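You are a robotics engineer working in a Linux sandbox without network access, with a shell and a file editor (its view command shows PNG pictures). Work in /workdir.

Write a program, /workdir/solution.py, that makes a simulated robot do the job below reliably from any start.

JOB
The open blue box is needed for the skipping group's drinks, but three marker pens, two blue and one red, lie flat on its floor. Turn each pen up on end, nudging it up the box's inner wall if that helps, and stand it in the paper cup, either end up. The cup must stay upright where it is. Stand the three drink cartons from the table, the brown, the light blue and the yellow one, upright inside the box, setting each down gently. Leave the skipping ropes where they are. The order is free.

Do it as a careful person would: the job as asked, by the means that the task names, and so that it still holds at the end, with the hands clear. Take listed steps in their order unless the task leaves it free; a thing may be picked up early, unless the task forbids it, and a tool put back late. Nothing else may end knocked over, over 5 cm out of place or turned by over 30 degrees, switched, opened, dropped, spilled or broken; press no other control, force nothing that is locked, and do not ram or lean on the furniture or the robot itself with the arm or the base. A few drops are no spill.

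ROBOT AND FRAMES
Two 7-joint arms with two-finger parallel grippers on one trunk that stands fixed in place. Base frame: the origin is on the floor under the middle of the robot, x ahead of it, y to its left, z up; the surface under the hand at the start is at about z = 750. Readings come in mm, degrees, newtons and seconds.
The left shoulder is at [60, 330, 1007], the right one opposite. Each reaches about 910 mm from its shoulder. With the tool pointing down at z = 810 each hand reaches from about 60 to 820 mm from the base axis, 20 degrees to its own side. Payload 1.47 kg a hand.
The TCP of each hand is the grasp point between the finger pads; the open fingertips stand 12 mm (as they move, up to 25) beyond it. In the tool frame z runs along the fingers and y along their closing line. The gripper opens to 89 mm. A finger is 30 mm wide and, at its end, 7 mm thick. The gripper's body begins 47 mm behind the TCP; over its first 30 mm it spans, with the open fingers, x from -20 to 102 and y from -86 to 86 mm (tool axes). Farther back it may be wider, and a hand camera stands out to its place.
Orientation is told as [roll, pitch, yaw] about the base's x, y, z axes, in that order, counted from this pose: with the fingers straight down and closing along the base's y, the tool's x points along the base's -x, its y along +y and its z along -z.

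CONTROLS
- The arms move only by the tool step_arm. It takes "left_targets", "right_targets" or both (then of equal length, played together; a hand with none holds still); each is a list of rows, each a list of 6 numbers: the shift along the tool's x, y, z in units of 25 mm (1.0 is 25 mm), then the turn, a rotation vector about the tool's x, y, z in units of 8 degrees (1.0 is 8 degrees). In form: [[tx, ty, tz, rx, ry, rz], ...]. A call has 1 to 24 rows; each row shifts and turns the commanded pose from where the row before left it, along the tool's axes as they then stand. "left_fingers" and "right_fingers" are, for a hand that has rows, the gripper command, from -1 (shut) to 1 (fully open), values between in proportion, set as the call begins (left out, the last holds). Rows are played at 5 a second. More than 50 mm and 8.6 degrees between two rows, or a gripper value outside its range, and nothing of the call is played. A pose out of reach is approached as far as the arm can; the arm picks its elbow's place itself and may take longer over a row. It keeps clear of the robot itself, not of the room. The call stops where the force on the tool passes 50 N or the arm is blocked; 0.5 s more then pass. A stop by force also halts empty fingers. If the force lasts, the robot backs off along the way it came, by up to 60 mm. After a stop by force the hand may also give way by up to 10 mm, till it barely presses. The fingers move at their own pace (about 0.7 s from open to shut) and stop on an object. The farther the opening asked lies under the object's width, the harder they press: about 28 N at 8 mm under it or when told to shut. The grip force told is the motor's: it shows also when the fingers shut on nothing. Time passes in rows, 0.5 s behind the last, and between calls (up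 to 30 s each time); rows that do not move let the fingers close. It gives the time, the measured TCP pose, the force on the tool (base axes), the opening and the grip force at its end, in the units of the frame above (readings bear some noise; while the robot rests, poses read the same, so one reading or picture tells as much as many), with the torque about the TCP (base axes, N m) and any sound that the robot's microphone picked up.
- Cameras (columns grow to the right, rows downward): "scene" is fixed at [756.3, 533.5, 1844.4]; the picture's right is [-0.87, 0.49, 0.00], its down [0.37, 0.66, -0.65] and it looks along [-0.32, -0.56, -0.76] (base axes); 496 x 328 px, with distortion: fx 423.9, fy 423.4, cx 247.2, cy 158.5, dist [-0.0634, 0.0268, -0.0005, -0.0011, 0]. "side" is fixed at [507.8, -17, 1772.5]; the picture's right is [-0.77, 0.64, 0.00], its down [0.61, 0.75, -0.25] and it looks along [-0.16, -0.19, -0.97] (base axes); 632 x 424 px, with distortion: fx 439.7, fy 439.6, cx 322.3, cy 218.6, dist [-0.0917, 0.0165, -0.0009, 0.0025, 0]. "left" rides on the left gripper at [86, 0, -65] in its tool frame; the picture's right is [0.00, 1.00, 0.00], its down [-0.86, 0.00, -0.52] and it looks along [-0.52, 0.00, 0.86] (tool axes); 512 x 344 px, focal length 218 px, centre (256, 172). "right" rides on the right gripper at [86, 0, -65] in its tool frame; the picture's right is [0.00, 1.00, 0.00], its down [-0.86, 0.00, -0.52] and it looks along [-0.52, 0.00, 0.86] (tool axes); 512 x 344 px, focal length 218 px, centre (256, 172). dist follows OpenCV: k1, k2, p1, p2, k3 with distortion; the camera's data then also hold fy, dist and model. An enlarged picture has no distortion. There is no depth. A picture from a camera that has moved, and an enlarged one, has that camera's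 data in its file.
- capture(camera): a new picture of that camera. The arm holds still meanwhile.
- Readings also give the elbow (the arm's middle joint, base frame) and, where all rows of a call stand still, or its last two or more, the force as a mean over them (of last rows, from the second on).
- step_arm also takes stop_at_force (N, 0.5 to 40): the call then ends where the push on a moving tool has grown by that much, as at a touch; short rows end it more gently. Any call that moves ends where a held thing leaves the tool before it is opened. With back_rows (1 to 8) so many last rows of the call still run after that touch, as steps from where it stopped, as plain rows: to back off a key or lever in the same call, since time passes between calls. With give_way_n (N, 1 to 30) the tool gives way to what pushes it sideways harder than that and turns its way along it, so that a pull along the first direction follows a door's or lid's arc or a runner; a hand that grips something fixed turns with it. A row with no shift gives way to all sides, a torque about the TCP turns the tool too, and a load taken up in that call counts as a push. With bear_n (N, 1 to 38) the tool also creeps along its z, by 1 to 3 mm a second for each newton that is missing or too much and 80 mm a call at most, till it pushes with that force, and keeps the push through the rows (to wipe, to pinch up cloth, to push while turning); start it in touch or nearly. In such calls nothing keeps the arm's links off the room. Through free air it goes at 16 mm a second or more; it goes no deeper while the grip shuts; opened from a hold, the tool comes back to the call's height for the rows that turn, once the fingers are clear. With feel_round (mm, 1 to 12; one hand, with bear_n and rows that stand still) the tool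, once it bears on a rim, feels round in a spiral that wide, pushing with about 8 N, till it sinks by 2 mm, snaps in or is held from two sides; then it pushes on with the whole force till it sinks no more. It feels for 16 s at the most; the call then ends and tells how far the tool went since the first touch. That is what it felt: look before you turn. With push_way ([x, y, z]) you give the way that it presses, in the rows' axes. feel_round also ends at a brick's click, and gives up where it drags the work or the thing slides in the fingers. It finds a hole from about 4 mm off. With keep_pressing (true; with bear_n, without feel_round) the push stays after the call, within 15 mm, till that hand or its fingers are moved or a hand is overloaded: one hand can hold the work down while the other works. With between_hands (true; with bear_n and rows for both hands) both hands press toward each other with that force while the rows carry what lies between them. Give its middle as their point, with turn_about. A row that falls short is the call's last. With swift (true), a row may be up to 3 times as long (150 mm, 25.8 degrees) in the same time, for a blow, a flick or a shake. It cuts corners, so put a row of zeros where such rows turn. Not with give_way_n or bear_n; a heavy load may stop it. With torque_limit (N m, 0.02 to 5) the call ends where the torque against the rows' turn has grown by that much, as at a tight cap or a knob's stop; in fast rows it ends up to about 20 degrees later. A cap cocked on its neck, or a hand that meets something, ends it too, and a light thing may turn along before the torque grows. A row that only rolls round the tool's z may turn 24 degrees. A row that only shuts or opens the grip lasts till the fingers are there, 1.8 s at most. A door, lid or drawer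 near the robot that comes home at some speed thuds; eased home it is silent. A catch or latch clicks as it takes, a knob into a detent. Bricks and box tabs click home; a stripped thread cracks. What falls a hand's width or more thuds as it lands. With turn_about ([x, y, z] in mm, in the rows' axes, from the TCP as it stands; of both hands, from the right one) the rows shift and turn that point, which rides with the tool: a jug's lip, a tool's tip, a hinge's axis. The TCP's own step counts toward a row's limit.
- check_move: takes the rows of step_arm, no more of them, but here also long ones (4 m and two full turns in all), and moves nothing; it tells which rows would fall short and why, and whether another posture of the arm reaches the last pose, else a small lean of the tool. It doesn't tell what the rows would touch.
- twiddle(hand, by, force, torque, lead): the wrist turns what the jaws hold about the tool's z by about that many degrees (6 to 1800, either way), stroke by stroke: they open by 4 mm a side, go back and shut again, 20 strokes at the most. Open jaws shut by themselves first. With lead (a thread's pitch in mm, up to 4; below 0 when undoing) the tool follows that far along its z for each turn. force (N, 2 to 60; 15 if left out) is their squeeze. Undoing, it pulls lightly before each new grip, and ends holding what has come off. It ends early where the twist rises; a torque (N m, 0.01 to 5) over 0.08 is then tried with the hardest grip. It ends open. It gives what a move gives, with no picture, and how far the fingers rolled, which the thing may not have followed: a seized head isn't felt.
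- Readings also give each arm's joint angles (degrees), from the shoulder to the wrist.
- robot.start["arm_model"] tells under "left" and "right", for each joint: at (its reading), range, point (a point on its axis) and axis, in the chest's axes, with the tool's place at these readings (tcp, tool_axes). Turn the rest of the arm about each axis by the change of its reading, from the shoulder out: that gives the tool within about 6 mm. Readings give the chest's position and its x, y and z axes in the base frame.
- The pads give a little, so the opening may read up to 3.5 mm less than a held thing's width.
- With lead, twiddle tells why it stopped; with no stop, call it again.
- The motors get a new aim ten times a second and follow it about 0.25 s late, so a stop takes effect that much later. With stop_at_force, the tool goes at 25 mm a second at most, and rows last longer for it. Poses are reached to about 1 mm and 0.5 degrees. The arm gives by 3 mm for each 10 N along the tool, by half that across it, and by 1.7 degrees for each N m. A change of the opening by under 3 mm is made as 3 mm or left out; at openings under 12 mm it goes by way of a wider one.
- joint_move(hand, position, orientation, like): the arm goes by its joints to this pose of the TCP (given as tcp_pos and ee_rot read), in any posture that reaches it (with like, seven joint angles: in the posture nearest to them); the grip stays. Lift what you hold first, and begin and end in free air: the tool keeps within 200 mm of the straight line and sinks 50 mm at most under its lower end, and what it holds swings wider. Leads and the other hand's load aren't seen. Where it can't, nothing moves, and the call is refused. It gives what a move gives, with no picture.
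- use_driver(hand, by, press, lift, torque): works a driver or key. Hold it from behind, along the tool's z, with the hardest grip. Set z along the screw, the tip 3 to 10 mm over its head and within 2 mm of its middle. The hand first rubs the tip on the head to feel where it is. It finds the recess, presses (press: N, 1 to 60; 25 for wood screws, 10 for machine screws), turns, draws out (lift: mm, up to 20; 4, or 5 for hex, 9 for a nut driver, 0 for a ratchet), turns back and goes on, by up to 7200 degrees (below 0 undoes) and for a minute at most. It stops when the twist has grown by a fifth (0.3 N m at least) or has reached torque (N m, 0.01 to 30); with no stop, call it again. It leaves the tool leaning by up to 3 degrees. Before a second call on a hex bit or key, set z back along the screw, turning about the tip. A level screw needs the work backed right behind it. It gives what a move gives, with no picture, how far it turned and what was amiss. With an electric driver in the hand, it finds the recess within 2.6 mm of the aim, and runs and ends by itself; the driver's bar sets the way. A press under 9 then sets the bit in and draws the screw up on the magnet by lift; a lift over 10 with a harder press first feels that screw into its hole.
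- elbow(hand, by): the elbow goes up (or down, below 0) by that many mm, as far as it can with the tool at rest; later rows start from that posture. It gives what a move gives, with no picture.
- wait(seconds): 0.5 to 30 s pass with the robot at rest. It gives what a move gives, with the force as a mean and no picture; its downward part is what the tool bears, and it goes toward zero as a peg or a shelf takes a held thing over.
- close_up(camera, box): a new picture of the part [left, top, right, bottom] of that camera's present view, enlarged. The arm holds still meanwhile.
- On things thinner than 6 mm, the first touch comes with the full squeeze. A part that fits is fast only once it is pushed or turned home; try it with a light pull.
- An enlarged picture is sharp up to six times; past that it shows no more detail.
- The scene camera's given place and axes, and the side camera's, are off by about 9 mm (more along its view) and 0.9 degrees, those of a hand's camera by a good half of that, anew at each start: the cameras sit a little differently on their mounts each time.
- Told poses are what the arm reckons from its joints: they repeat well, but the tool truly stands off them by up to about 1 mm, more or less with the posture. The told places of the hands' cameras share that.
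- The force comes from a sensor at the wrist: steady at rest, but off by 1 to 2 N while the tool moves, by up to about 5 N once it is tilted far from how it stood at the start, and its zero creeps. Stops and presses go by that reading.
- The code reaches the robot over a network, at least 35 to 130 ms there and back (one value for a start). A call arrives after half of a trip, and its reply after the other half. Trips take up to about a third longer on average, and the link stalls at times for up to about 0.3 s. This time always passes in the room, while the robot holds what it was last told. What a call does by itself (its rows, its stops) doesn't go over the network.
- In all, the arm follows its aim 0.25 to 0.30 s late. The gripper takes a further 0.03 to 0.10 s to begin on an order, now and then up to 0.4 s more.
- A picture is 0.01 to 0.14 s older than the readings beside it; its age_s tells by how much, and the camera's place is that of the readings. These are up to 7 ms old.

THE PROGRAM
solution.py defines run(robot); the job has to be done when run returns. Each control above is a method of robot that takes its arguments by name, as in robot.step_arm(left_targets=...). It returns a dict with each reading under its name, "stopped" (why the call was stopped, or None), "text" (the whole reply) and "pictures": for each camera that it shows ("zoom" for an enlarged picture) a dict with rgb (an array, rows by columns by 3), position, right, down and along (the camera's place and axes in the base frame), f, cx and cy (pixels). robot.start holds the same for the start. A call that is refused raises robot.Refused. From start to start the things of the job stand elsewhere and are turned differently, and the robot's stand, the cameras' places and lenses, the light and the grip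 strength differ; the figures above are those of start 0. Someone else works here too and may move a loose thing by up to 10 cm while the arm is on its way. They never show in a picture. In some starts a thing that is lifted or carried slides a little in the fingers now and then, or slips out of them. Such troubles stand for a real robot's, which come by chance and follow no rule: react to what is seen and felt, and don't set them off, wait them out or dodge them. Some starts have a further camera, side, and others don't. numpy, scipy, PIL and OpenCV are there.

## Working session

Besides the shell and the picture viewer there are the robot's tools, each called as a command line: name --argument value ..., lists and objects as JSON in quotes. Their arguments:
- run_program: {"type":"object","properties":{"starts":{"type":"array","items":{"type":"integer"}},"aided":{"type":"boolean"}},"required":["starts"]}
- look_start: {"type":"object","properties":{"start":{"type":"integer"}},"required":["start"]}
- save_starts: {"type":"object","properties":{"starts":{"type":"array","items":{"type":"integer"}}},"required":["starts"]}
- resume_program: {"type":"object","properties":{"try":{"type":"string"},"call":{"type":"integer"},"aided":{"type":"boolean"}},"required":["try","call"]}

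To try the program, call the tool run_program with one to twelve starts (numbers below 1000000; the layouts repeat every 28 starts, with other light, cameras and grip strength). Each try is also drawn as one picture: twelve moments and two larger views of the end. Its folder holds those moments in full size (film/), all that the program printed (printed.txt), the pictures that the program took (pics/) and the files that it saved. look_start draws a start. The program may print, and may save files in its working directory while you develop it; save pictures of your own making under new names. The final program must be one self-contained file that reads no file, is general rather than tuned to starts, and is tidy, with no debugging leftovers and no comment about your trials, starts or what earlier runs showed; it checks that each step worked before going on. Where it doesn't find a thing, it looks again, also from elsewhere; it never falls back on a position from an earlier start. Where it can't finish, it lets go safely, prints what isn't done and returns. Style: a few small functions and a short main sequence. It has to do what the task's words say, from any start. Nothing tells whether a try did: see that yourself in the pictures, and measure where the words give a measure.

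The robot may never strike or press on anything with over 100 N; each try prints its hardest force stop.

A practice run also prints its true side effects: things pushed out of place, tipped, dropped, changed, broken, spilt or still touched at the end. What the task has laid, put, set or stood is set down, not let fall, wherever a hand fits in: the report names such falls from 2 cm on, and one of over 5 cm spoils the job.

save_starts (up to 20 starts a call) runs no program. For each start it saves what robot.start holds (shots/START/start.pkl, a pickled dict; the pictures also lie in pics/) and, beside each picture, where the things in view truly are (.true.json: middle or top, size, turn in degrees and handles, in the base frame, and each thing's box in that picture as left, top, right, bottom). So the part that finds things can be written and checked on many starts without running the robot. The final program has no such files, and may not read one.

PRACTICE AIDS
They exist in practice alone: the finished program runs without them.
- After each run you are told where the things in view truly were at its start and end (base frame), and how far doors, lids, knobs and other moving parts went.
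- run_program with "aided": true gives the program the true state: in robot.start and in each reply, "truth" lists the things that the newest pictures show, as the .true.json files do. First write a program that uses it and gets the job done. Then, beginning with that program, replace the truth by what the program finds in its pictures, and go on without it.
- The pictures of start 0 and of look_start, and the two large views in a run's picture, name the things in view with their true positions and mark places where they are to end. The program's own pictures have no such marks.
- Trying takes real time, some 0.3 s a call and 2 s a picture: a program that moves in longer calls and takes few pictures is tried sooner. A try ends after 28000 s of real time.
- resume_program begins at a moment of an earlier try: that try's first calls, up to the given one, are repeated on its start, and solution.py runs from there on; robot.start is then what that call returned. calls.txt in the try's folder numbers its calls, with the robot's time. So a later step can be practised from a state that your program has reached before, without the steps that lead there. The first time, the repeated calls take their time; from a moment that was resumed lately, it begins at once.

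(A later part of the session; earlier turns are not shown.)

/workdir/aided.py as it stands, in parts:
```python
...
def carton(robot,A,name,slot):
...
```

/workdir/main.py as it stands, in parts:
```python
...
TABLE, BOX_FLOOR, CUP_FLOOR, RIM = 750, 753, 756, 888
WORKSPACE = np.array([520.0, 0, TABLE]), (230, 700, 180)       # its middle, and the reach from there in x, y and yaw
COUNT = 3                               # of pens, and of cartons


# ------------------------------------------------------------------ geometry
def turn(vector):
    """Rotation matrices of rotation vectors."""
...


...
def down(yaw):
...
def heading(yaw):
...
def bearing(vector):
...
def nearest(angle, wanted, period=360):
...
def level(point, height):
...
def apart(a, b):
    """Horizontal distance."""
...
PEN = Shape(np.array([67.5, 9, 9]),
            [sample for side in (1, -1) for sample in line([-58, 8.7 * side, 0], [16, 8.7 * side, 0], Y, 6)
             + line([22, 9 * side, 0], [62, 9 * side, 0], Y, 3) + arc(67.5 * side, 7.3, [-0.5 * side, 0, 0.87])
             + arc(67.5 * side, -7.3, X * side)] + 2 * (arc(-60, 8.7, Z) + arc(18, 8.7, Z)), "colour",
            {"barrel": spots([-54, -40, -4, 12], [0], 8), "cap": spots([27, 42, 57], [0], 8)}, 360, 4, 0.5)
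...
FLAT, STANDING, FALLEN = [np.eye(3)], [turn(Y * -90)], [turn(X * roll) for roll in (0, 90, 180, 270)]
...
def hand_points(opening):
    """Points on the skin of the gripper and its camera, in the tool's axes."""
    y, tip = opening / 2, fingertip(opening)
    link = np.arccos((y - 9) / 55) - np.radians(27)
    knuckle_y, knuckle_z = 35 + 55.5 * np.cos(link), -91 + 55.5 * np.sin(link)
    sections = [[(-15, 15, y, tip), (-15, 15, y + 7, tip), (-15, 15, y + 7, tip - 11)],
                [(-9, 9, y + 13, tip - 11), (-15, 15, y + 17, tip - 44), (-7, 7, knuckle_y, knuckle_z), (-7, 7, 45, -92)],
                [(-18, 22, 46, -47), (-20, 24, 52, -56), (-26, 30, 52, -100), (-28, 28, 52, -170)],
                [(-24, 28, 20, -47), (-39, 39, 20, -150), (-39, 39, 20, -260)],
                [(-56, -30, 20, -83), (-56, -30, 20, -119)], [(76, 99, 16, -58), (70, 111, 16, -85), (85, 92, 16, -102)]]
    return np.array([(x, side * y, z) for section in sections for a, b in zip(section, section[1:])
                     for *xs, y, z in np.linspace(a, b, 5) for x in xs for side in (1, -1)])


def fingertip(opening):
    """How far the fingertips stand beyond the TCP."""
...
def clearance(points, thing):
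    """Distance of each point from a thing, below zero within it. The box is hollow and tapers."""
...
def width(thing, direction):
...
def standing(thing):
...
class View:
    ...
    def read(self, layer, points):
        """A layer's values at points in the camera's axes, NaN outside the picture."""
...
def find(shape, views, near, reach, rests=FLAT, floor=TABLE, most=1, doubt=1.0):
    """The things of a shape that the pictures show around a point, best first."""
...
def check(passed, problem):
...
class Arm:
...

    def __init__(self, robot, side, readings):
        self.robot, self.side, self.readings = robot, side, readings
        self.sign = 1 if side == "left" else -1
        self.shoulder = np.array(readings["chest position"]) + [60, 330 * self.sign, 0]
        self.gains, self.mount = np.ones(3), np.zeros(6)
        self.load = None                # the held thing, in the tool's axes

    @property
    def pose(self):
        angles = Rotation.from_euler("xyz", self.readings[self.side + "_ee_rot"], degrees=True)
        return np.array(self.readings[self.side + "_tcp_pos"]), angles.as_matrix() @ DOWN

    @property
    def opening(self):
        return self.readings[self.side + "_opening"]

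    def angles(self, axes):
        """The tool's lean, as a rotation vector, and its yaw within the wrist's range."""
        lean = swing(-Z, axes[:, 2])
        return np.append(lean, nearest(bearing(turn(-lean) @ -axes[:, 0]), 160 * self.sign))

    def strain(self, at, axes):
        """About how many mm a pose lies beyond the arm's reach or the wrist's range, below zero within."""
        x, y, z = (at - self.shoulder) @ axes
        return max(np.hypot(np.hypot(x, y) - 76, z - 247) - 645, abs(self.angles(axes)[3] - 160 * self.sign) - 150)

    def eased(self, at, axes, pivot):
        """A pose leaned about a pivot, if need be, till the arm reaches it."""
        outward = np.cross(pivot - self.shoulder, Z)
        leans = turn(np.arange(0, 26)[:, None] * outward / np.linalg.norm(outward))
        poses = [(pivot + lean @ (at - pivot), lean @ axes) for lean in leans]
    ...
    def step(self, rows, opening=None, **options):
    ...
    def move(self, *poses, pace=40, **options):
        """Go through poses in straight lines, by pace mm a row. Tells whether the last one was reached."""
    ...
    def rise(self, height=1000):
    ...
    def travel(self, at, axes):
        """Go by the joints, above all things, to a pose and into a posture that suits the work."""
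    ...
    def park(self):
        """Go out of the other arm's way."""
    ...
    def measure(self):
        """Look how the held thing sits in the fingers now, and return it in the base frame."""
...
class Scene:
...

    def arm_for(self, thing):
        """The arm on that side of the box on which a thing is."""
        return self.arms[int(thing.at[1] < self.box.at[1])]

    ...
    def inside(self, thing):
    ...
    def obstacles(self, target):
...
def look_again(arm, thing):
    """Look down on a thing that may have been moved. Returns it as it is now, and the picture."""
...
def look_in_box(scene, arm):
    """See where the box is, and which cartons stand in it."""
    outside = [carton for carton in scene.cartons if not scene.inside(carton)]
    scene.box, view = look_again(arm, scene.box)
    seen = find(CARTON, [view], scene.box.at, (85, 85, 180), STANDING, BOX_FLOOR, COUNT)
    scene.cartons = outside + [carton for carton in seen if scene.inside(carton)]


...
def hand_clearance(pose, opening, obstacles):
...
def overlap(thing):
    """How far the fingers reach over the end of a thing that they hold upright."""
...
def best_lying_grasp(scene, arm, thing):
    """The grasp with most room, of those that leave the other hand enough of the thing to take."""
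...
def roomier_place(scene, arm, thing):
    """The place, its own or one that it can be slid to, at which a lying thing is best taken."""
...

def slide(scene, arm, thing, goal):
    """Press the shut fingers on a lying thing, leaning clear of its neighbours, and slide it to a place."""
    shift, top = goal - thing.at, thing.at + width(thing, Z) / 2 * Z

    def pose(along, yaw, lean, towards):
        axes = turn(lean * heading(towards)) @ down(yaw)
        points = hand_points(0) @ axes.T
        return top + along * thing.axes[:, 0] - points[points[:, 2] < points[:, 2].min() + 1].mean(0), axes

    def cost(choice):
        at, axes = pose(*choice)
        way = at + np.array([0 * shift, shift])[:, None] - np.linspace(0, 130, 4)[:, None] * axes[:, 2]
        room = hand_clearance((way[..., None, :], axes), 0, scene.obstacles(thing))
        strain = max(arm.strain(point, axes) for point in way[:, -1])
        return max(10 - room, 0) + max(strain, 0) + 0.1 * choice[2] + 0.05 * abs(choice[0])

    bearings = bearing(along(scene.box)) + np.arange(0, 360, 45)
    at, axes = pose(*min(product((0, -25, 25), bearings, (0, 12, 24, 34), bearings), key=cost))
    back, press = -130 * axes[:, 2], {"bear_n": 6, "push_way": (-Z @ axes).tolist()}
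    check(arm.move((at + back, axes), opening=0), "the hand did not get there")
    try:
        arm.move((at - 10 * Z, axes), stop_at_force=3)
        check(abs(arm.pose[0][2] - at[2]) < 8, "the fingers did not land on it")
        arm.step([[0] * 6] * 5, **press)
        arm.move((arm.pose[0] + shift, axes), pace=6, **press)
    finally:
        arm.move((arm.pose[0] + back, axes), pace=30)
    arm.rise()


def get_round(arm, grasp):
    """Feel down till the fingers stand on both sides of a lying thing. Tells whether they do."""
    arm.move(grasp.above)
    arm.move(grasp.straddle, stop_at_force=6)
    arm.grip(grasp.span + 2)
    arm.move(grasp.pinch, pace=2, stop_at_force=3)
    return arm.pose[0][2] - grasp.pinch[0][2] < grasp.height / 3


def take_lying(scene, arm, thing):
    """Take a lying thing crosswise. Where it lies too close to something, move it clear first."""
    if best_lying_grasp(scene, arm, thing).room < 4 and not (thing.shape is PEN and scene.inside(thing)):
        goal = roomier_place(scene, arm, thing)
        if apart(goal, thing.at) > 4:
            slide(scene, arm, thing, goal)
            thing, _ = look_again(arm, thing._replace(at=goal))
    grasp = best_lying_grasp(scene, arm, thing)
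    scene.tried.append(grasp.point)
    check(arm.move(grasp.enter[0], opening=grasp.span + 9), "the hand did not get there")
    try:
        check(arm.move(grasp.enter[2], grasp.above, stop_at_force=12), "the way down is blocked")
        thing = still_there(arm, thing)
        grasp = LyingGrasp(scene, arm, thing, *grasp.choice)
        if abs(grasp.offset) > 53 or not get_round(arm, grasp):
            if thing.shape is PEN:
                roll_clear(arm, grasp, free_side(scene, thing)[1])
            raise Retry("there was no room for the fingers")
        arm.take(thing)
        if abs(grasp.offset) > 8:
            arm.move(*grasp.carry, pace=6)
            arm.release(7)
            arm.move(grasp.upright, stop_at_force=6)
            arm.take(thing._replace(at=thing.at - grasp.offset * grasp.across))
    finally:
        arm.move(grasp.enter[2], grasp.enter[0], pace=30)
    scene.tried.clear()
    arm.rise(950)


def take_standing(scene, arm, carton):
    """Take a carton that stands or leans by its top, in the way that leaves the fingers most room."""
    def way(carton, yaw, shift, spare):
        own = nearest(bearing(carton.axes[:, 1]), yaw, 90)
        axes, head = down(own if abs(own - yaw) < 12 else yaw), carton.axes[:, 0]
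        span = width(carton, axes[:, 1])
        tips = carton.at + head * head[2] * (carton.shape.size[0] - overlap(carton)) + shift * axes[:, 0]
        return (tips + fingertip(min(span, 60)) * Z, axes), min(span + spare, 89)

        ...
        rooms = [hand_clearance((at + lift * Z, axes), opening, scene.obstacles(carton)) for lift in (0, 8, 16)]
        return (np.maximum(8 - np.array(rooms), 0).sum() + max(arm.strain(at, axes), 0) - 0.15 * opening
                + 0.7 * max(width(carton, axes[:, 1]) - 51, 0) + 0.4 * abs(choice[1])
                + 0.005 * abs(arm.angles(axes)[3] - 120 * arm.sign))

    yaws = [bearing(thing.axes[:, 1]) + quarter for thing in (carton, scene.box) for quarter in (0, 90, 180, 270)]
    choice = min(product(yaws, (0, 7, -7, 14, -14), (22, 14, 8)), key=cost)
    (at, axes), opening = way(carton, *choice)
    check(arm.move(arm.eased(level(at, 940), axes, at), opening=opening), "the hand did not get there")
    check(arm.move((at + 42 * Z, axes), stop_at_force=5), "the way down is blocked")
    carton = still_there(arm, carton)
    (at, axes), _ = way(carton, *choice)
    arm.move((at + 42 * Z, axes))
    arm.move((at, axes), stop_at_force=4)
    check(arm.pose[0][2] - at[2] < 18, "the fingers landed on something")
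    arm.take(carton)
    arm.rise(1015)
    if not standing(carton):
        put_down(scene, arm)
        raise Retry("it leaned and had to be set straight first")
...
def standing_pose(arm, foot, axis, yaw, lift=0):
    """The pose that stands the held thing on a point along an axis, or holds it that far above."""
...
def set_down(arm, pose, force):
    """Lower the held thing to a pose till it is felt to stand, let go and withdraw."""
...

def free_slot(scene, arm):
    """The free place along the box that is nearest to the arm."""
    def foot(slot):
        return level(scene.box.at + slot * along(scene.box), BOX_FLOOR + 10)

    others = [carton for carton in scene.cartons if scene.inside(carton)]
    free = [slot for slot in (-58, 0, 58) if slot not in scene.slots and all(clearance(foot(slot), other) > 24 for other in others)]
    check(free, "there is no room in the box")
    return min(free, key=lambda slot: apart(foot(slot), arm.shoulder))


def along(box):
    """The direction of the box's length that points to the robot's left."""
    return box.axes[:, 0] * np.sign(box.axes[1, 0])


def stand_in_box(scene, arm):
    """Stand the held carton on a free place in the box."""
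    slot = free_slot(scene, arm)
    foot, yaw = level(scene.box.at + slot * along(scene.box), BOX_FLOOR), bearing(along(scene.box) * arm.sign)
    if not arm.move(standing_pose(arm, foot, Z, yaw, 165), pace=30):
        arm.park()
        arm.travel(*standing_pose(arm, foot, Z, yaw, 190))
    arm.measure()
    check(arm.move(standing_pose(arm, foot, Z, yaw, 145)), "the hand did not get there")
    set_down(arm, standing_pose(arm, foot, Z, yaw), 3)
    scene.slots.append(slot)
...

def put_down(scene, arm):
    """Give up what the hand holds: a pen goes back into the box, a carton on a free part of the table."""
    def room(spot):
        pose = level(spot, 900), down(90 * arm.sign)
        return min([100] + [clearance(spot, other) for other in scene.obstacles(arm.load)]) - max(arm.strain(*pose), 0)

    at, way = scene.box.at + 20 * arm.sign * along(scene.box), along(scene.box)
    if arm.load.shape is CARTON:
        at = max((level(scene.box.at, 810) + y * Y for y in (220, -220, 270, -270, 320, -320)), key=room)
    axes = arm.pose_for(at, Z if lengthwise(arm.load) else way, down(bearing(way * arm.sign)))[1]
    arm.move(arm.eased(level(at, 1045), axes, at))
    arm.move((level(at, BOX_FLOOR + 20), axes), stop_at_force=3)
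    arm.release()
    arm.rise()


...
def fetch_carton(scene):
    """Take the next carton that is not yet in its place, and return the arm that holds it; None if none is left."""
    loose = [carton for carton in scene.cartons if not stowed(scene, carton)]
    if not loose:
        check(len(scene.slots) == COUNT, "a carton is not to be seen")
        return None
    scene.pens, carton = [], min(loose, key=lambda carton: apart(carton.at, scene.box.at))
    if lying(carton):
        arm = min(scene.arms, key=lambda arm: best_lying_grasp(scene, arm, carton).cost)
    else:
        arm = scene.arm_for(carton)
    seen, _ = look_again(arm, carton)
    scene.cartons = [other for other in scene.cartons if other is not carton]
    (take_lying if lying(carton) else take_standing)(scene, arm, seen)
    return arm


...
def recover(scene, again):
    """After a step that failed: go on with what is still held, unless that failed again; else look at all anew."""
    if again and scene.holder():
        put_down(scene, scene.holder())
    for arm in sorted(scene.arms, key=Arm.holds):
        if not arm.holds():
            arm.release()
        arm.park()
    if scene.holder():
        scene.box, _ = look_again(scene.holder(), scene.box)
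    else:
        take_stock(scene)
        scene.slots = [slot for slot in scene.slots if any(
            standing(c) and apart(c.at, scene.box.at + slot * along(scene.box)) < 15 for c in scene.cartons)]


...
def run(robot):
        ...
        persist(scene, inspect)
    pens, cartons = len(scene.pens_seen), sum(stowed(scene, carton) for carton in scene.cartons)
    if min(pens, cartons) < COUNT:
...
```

```bash
cd /workdir && cp main.py main_v8.py; awk 'length>120{print FILENAME": "FNR": "length": "$0}' main.py; python -m pyflakes main.py 2>&1 | head; python - <<'EOF'
import ast,re
s=open('/workdir/main.py').read(); t=ast.parse(s)
names=[n.name for n in ast.walk(t) if isinstance(n,(ast.FunctionDef,ast.ClassDef))]+[x.id for n in t.body if isinstance(n,ast.Assign) for tt in n.targets for x in ast.walk(tt) if isinstance(x,ast.Name)]
for n in names:
    if len(re.findall(r'\b'+n+r'\b',s))<2: print('unused',n)
for n in ast.walk(t):
    if isinstance(n,ast.FunctionDef) and n.end_lineno-n.lineno>24: print(n.name,n.end_lineno-n.lineno+1)
attrs=set(re.findall(r'self\.(\w+)',s))
for a in attrs:
    if len(re.findall(r'\.'+a+r'\b',s))<2: print('attr',a)
EOF
```

```text
main.py: 128: 122:                 [(-9, 9, y + 13, tip - 11), (-15, 15, y + 17, tip - 44), (-7, 7, knuckle_y, knuckle_z), (-7, 7, 45, -92)],
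main.py: 131: 121:                 [(-56, -30, 20, -83), (-56, -30, 20, -119)], [(76, 99, 16, -58), (70, 111, 16, -85), (85, 92, 16, -102)]]
main.py: 873: 132:     free = [slot for slot in (-58, 0, 58) if slot not in scene.slots and all(clearance(foot(slot), other) > 24 for other in others)]
main.py: 901: 122:     return standing(carton) and any(apart(carton.at, scene.box.at + slot * along(scene.box)) < 15 for slot in scene.slots)
main.py: 933: 125:     scene.pens = [pen for pen in find(PEN, [view], scene.box.at, (64, 64, 180), FLAT, BOX_FLOOR, COUNT) if scene.inside(pen)]
python3.13: No module named pyflakes
unused run
slide 28
take_lying 28
take_standing 31
match 27
```

```bash
cd /workdir && python - <<'EOF'
s=open('main.py').read()
def rep(a,b,n=1):
    global s
    assert s.count(a)>=1,(a,s.count(a))
    if n==1: assert s.count(a)==1,(a,s.count(a))
    s=s.replace(a,b)
def between(a,b,new):
    global s
    i=s.index(a); j=s.index(b,i); s=s[:i]+new+s[j:]

rep('''COUNT = 3                               # of pens, and of cartons
''','''COUNT = 3                               # of pens, and of cartons
SLOTS = (-58, 0, 58)                    # places for the cartons, along the box from its middle
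''')
between('''    sections = [[(-15, 15, y, tip)''','''    return np.array([(x, side * y, z)''','''    sections = [[(-15, 15, y, tip), (-15, 15, y + 7, tip), (-15, 15, y + 7, tip - 11)],
                [(-9, 9, y + 13, tip - 11), (-15, 15, y + 17, tip - 44), (-7, 7, *knuckle), (-7, 7, 45, -92)],
                [(-18, 22, 46, -47), (-20, 24, 52, -56), (-26, 30, 52, -100), (-28, 28, 52, -170)],
                [(-24, 28, 20, -47), (-39, 39, 20, -150), (-39, 39, 20, -260)],
                [(-56, -30, 20, -83), (-56, -30, 20, -119)],
                [(76, 99, 16, -58), (70, 111, 16, -85), (85, 92, 16, -102)]]
''')
rep('''    knuckle_y, knuckle_z = 35 + 55.5''','''    knuckle = 35 + 55.5''')
rep('''    """Points on the skin of the gripper and its camera, in the tool's axes."""''',
    '''    """Points on the skin of the gripper and its camera, in the tool's axes. Each part is given by its
    cross-sections as (least x, greatest x, half width in y, z)."""''')

rep('''    def arm_for(self, thing):''','''    @property
    def along(self):
        """The direction of the box's length that points to the robot's left."""
        return self.box.axes[:, 0] * np.sign(self.box.axes[1, 0])

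    def foot(self, slot):
        return level(self.box.at + slot * self.along, BOX_FLOOR)

    def fills(self, carton, slot):
        return standing(carton) and apart(carton.at, self.foot(slot)) < 15

    def stowed(self):
        """The cartons that stand in the box where one was set down."""
        return [carton for carton in self.cartons if any(self.fills(carton, slot) for slot in self.slots)]

    def arm_for(self, thing):''')

between('def slide(scene, arm, thing, goal):','def get_round(arm, grasp):','''def pressing_pose(scene, arm, thing, shift):
    """The pose in which the shut fingers rest on a lying thing and lean clear of all else while they shift it."""
    def pose(along, yaw, lean, towards):
        axes = turn(lean * heading(towards)) @ down(yaw)
        points = hand_points(0) @ axes.T
        tip = points[points[:, 2] < points[:, 2].min() + 1].mean(0)
        return thing.at + width(thing, Z) / 2 * Z + along * thing.axes[:, 0] - tip, axes

    def cost(choice):
        at, axes = pose(*choice)
        way = at + np.array([0 * shift, shift])[:, None] - np.linspace(0, 130, 4)[:, None] * axes[:, 2]
        room = hand_clearance((way[..., None, :], axes), 0, scene.obstacles(thing))
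        strain = max(arm.strain(point, axes) for point in way[:, -1])
        return max(10 - room, 0) + max(strain, 0) + 0.1 * choice[2] + 0.05 * abs(choice[0])

    bearings = bearing(scene.along) + np.arange(0, 360, 45)
    return pose(*min(product((0, -25, 25), bearings, (0, 12, 24, 34), bearings), key=cost))


def slide(scene, arm, thing, goal):
    """Press on a lying thing and slide it to a place."""
    shift = goal - thing.at
    at, axes = pressing_pose(scene, arm, thing, shift)
    back, press = -130 * axes[:, 2], {"bear_n": 6, "push_way": (-Z @ axes).tolist()}
    check(arm.move((at + back, axes), opening=0), "the hand did not get there")
    try:
        arm.move((at - 10 * Z, axes), stop_at_force=3)
        check(abs(arm.pose[0][2] - at[2]) < 8, "the fingers did not land on it")
        arm.step([[0] * 6] * 5, **press)
        arm.move((arm.pose[0] + shift, axes), pace=6, **press)
    finally:
        arm.move((arm.pose[0] + back, axes), pace=30)
    arm.rise()


def make_room(scene, arm, thing):
    """Slide a lying thing clear if the hand does not fit round it. Returns it as it lies then."""
    if best_lying_grasp(scene, arm, thing).room >= 4 or thing.shape is PEN and scene.inside(thing):
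        return thing
    goal = roomier_place(scene, arm, thing)
    if apart(goal, thing.at) <= 4:
        return thing
    slide(scene, arm, thing, goal)
    return look_again(arm, thing._replace(at=goal))[0]


''')
between('''    """Take a lying thing crosswise. Where it lies''','''    grasp = best_lying_grasp(scene, arm, thing)
    scene.tried''','''    """Take a lying thing crosswise."""
    thing = make_room(scene, arm, thing)
''')
between('def take_standing(scene, arm, carton):','''    check(arm.move(arm.eased(level(at, 940)''','''def top_grasp(carton, yaw, shift, spare):
    """The pose and the opening with which the fingers stand round the top of a carton."""
    own = nearest(bearing(carton.axes[:, 1]), yaw, 90)
    axes, head = down(own if abs(own - yaw) < 12 else yaw), carton.axes[:, 0]
    span = width(carton, axes[:, 1])
    tips = carton.at + head * head[2] * (carton.shape.size[0] - overlap(carton)) + shift * axes[:, 0]
    return (tips + fingertip(min(span, 60)) * Z, axes), min(span + spare, 89)


def best_top_grasp(scene, arm, carton):
    """The yaw, shift and spare opening that leave the fingers most room."""
    def cost(choice):
        (at, axes), opening = top_grasp(carton, *choice)
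        rooms = [hand_clearance((at + lift * Z, axes), opening, scene.obstacles(carton)) for lift in (0, 8, 16)]
        return (np.maximum(8 - np.array(rooms), 0).sum() + max(arm.strain(at, axes), 0) - 0.15 * opening
                + 0.7 * max(width(carton, axes[:, 1]) - 51, 0) + 0.4 * abs(choice[1])
                + 0.005 * abs(arm.angles(axes)[3] - 120 * arm.sign))

    yaws = [bearing(thing.axes[:, 1]) + quarter for thing in (carton, scene.box) for quarter in (0, 90, 180, 270)]
    return min(product(yaws, (0, 7, -7, 14, -14), (22, 14, 8)), key=cost)


def take_standing(scene, arm, carton):
    """Take a carton that stands or leans by its top."""
    choice = best_top_grasp(scene, arm, carton)
    (at, axes), opening = top_grasp(carton, *choice)
''')
rep('''    (at, axes), _ = way(carton, *choice)''','''    (at, axes), _ = top_grasp(carton, *choice)''')

between('def free_slot(scene, arm):','def put_down(scene, arm):','''def free_slot(scene, arm):
    """The free place along the box that is nearest to the arm."""
    others = [carton for carton in scene.cartons if scene.inside(carton)]
    free = [slot for slot in SLOTS if slot not in scene.slots
            and all(clearance(scene.foot(slot) + 10 * Z, other) > 24 for other in others)]
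    check(free, "there is no room in the box")
    return min(free, key=lambda slot: apart(scene.foot(slot), arm.shoulder))


def stand_in_box(scene, arm):
    """Stand the held carton on a free place in the box."""
    slot = free_slot(scene, arm)
    foot, yaw = scene.foot(slot), bearing(scene.along * arm.sign)
    if not arm.move(standing_pose(arm, foot, Z, yaw, 165), pace=30):
        arm.park()
        arm.travel(*standing_pose(arm, foot, Z, yaw, 190))
    arm.measure()
    check(arm.move(standing_pose(arm, foot, Z, yaw, 145)), "the hand did not get there")
    set_down(arm, standing_pose(arm, foot, Z, yaw), 3)
    scene.slots.append(slot)
    look_in_box(scene, arm)
    check(len(scene.stowed()) == len(scene.slots), "a carton does not stand right")
    arm.park()


''')
rep('''    at, way = scene.box.at + 20 * arm.sign * along(scene.box), along(scene.box)
''','''    at, way = scene.foot(20 * arm.sign), scene.along
''')
rep('''    scene.pens = [pen for pen in find(PEN, [view], scene.box.at, (64, 64, 180), FLAT, BOX_FLOOR, COUNT) if scene.inside(pen)]
''','''    scene.pens = list(filter(scene.inside, find(PEN, [view], scene.box.at, (64, 64, 180), FLAT, BOX_FLOOR, COUNT)))
''')
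rep('''    scene.cartons = outside + [carton for carton in seen if scene.inside(carton)]''','''    scene.cartons = outside + list(filter(scene.inside, seen))''')
rep('''    loose = [carton for carton in scene.cartons if not stowed(scene, carton)]''','''    loose = [carton for carton in scene.cartons if not any(scene.fills(carton, slot) for slot in scene.slots)]''')
rep('''        scene.slots = [slot for slot in scene.slots if any(
            standing(c) and apart(c.at, scene.box.at + slot * along(scene.box)) < 15 for c in scene.cartons)]''',
'''        scene.slots = [slot for slot in scene.slots if any(scene.fills(carton, slot) for carton in scene.cartons)]''')
rep('''len(scene.pens_seen), sum(stowed(scene, carton) for carton in scene.cartons)''','''len(scene.pens_seen), len(scene.stowed())''')
open('main.py','w').write(s)
EOF
grep -n "along(scene\|stowed(scene" main.py; awk 'length>120{print FILENAME": "FNR": "length": "$0}' main.py; python -c "import main"; sed -n '/^def put_down/,/^def lengthwise/p' main.py
```

```text
def put_down(scene, arm):
    """Give up what the hand holds: a pen goes back into the box, a carton on a free part of the table."""
    def room(spot):
        pose = level(spot, 900), down(90 * arm.sign)
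        return min([100] + [clearance(spot, other) for other in scene.obstacles(arm.load)]) - max(arm.strain(*pose), 0)

    at, way = scene.foot(20 * arm.sign), scene.along
    if arm.load.shape is CARTON:
        at = max((level(scene.box.at, 810) + y * Y for y in (220, -220, 270, -270, 320, -320)), key=room)
    axes = arm.pose_for(at, Z if lengthwise(arm.load) else way, down(bearing(way * arm.sign)))[1]
    arm.move(arm.eased(level(at, 1045), axes, at))
    arm.move((level(at, BOX_FLOOR + 20), axes), stop_at_force=3)
    arm.release()
    arm.rise()


def lengthwise(load):
```

```bash
cd /workdir && sed -i 's/^B0=\[\]/B0=[]\ndef along(box): return box.axes[:,0]*np.sign(box.axes[1,0])/' stress.py && cat > solution.py <<'EOF'
import sys; sys.path.insert(0,'/workdir')
from dev import run
EOF
cp main.py main_v9.py
```

```text
(no output)
```

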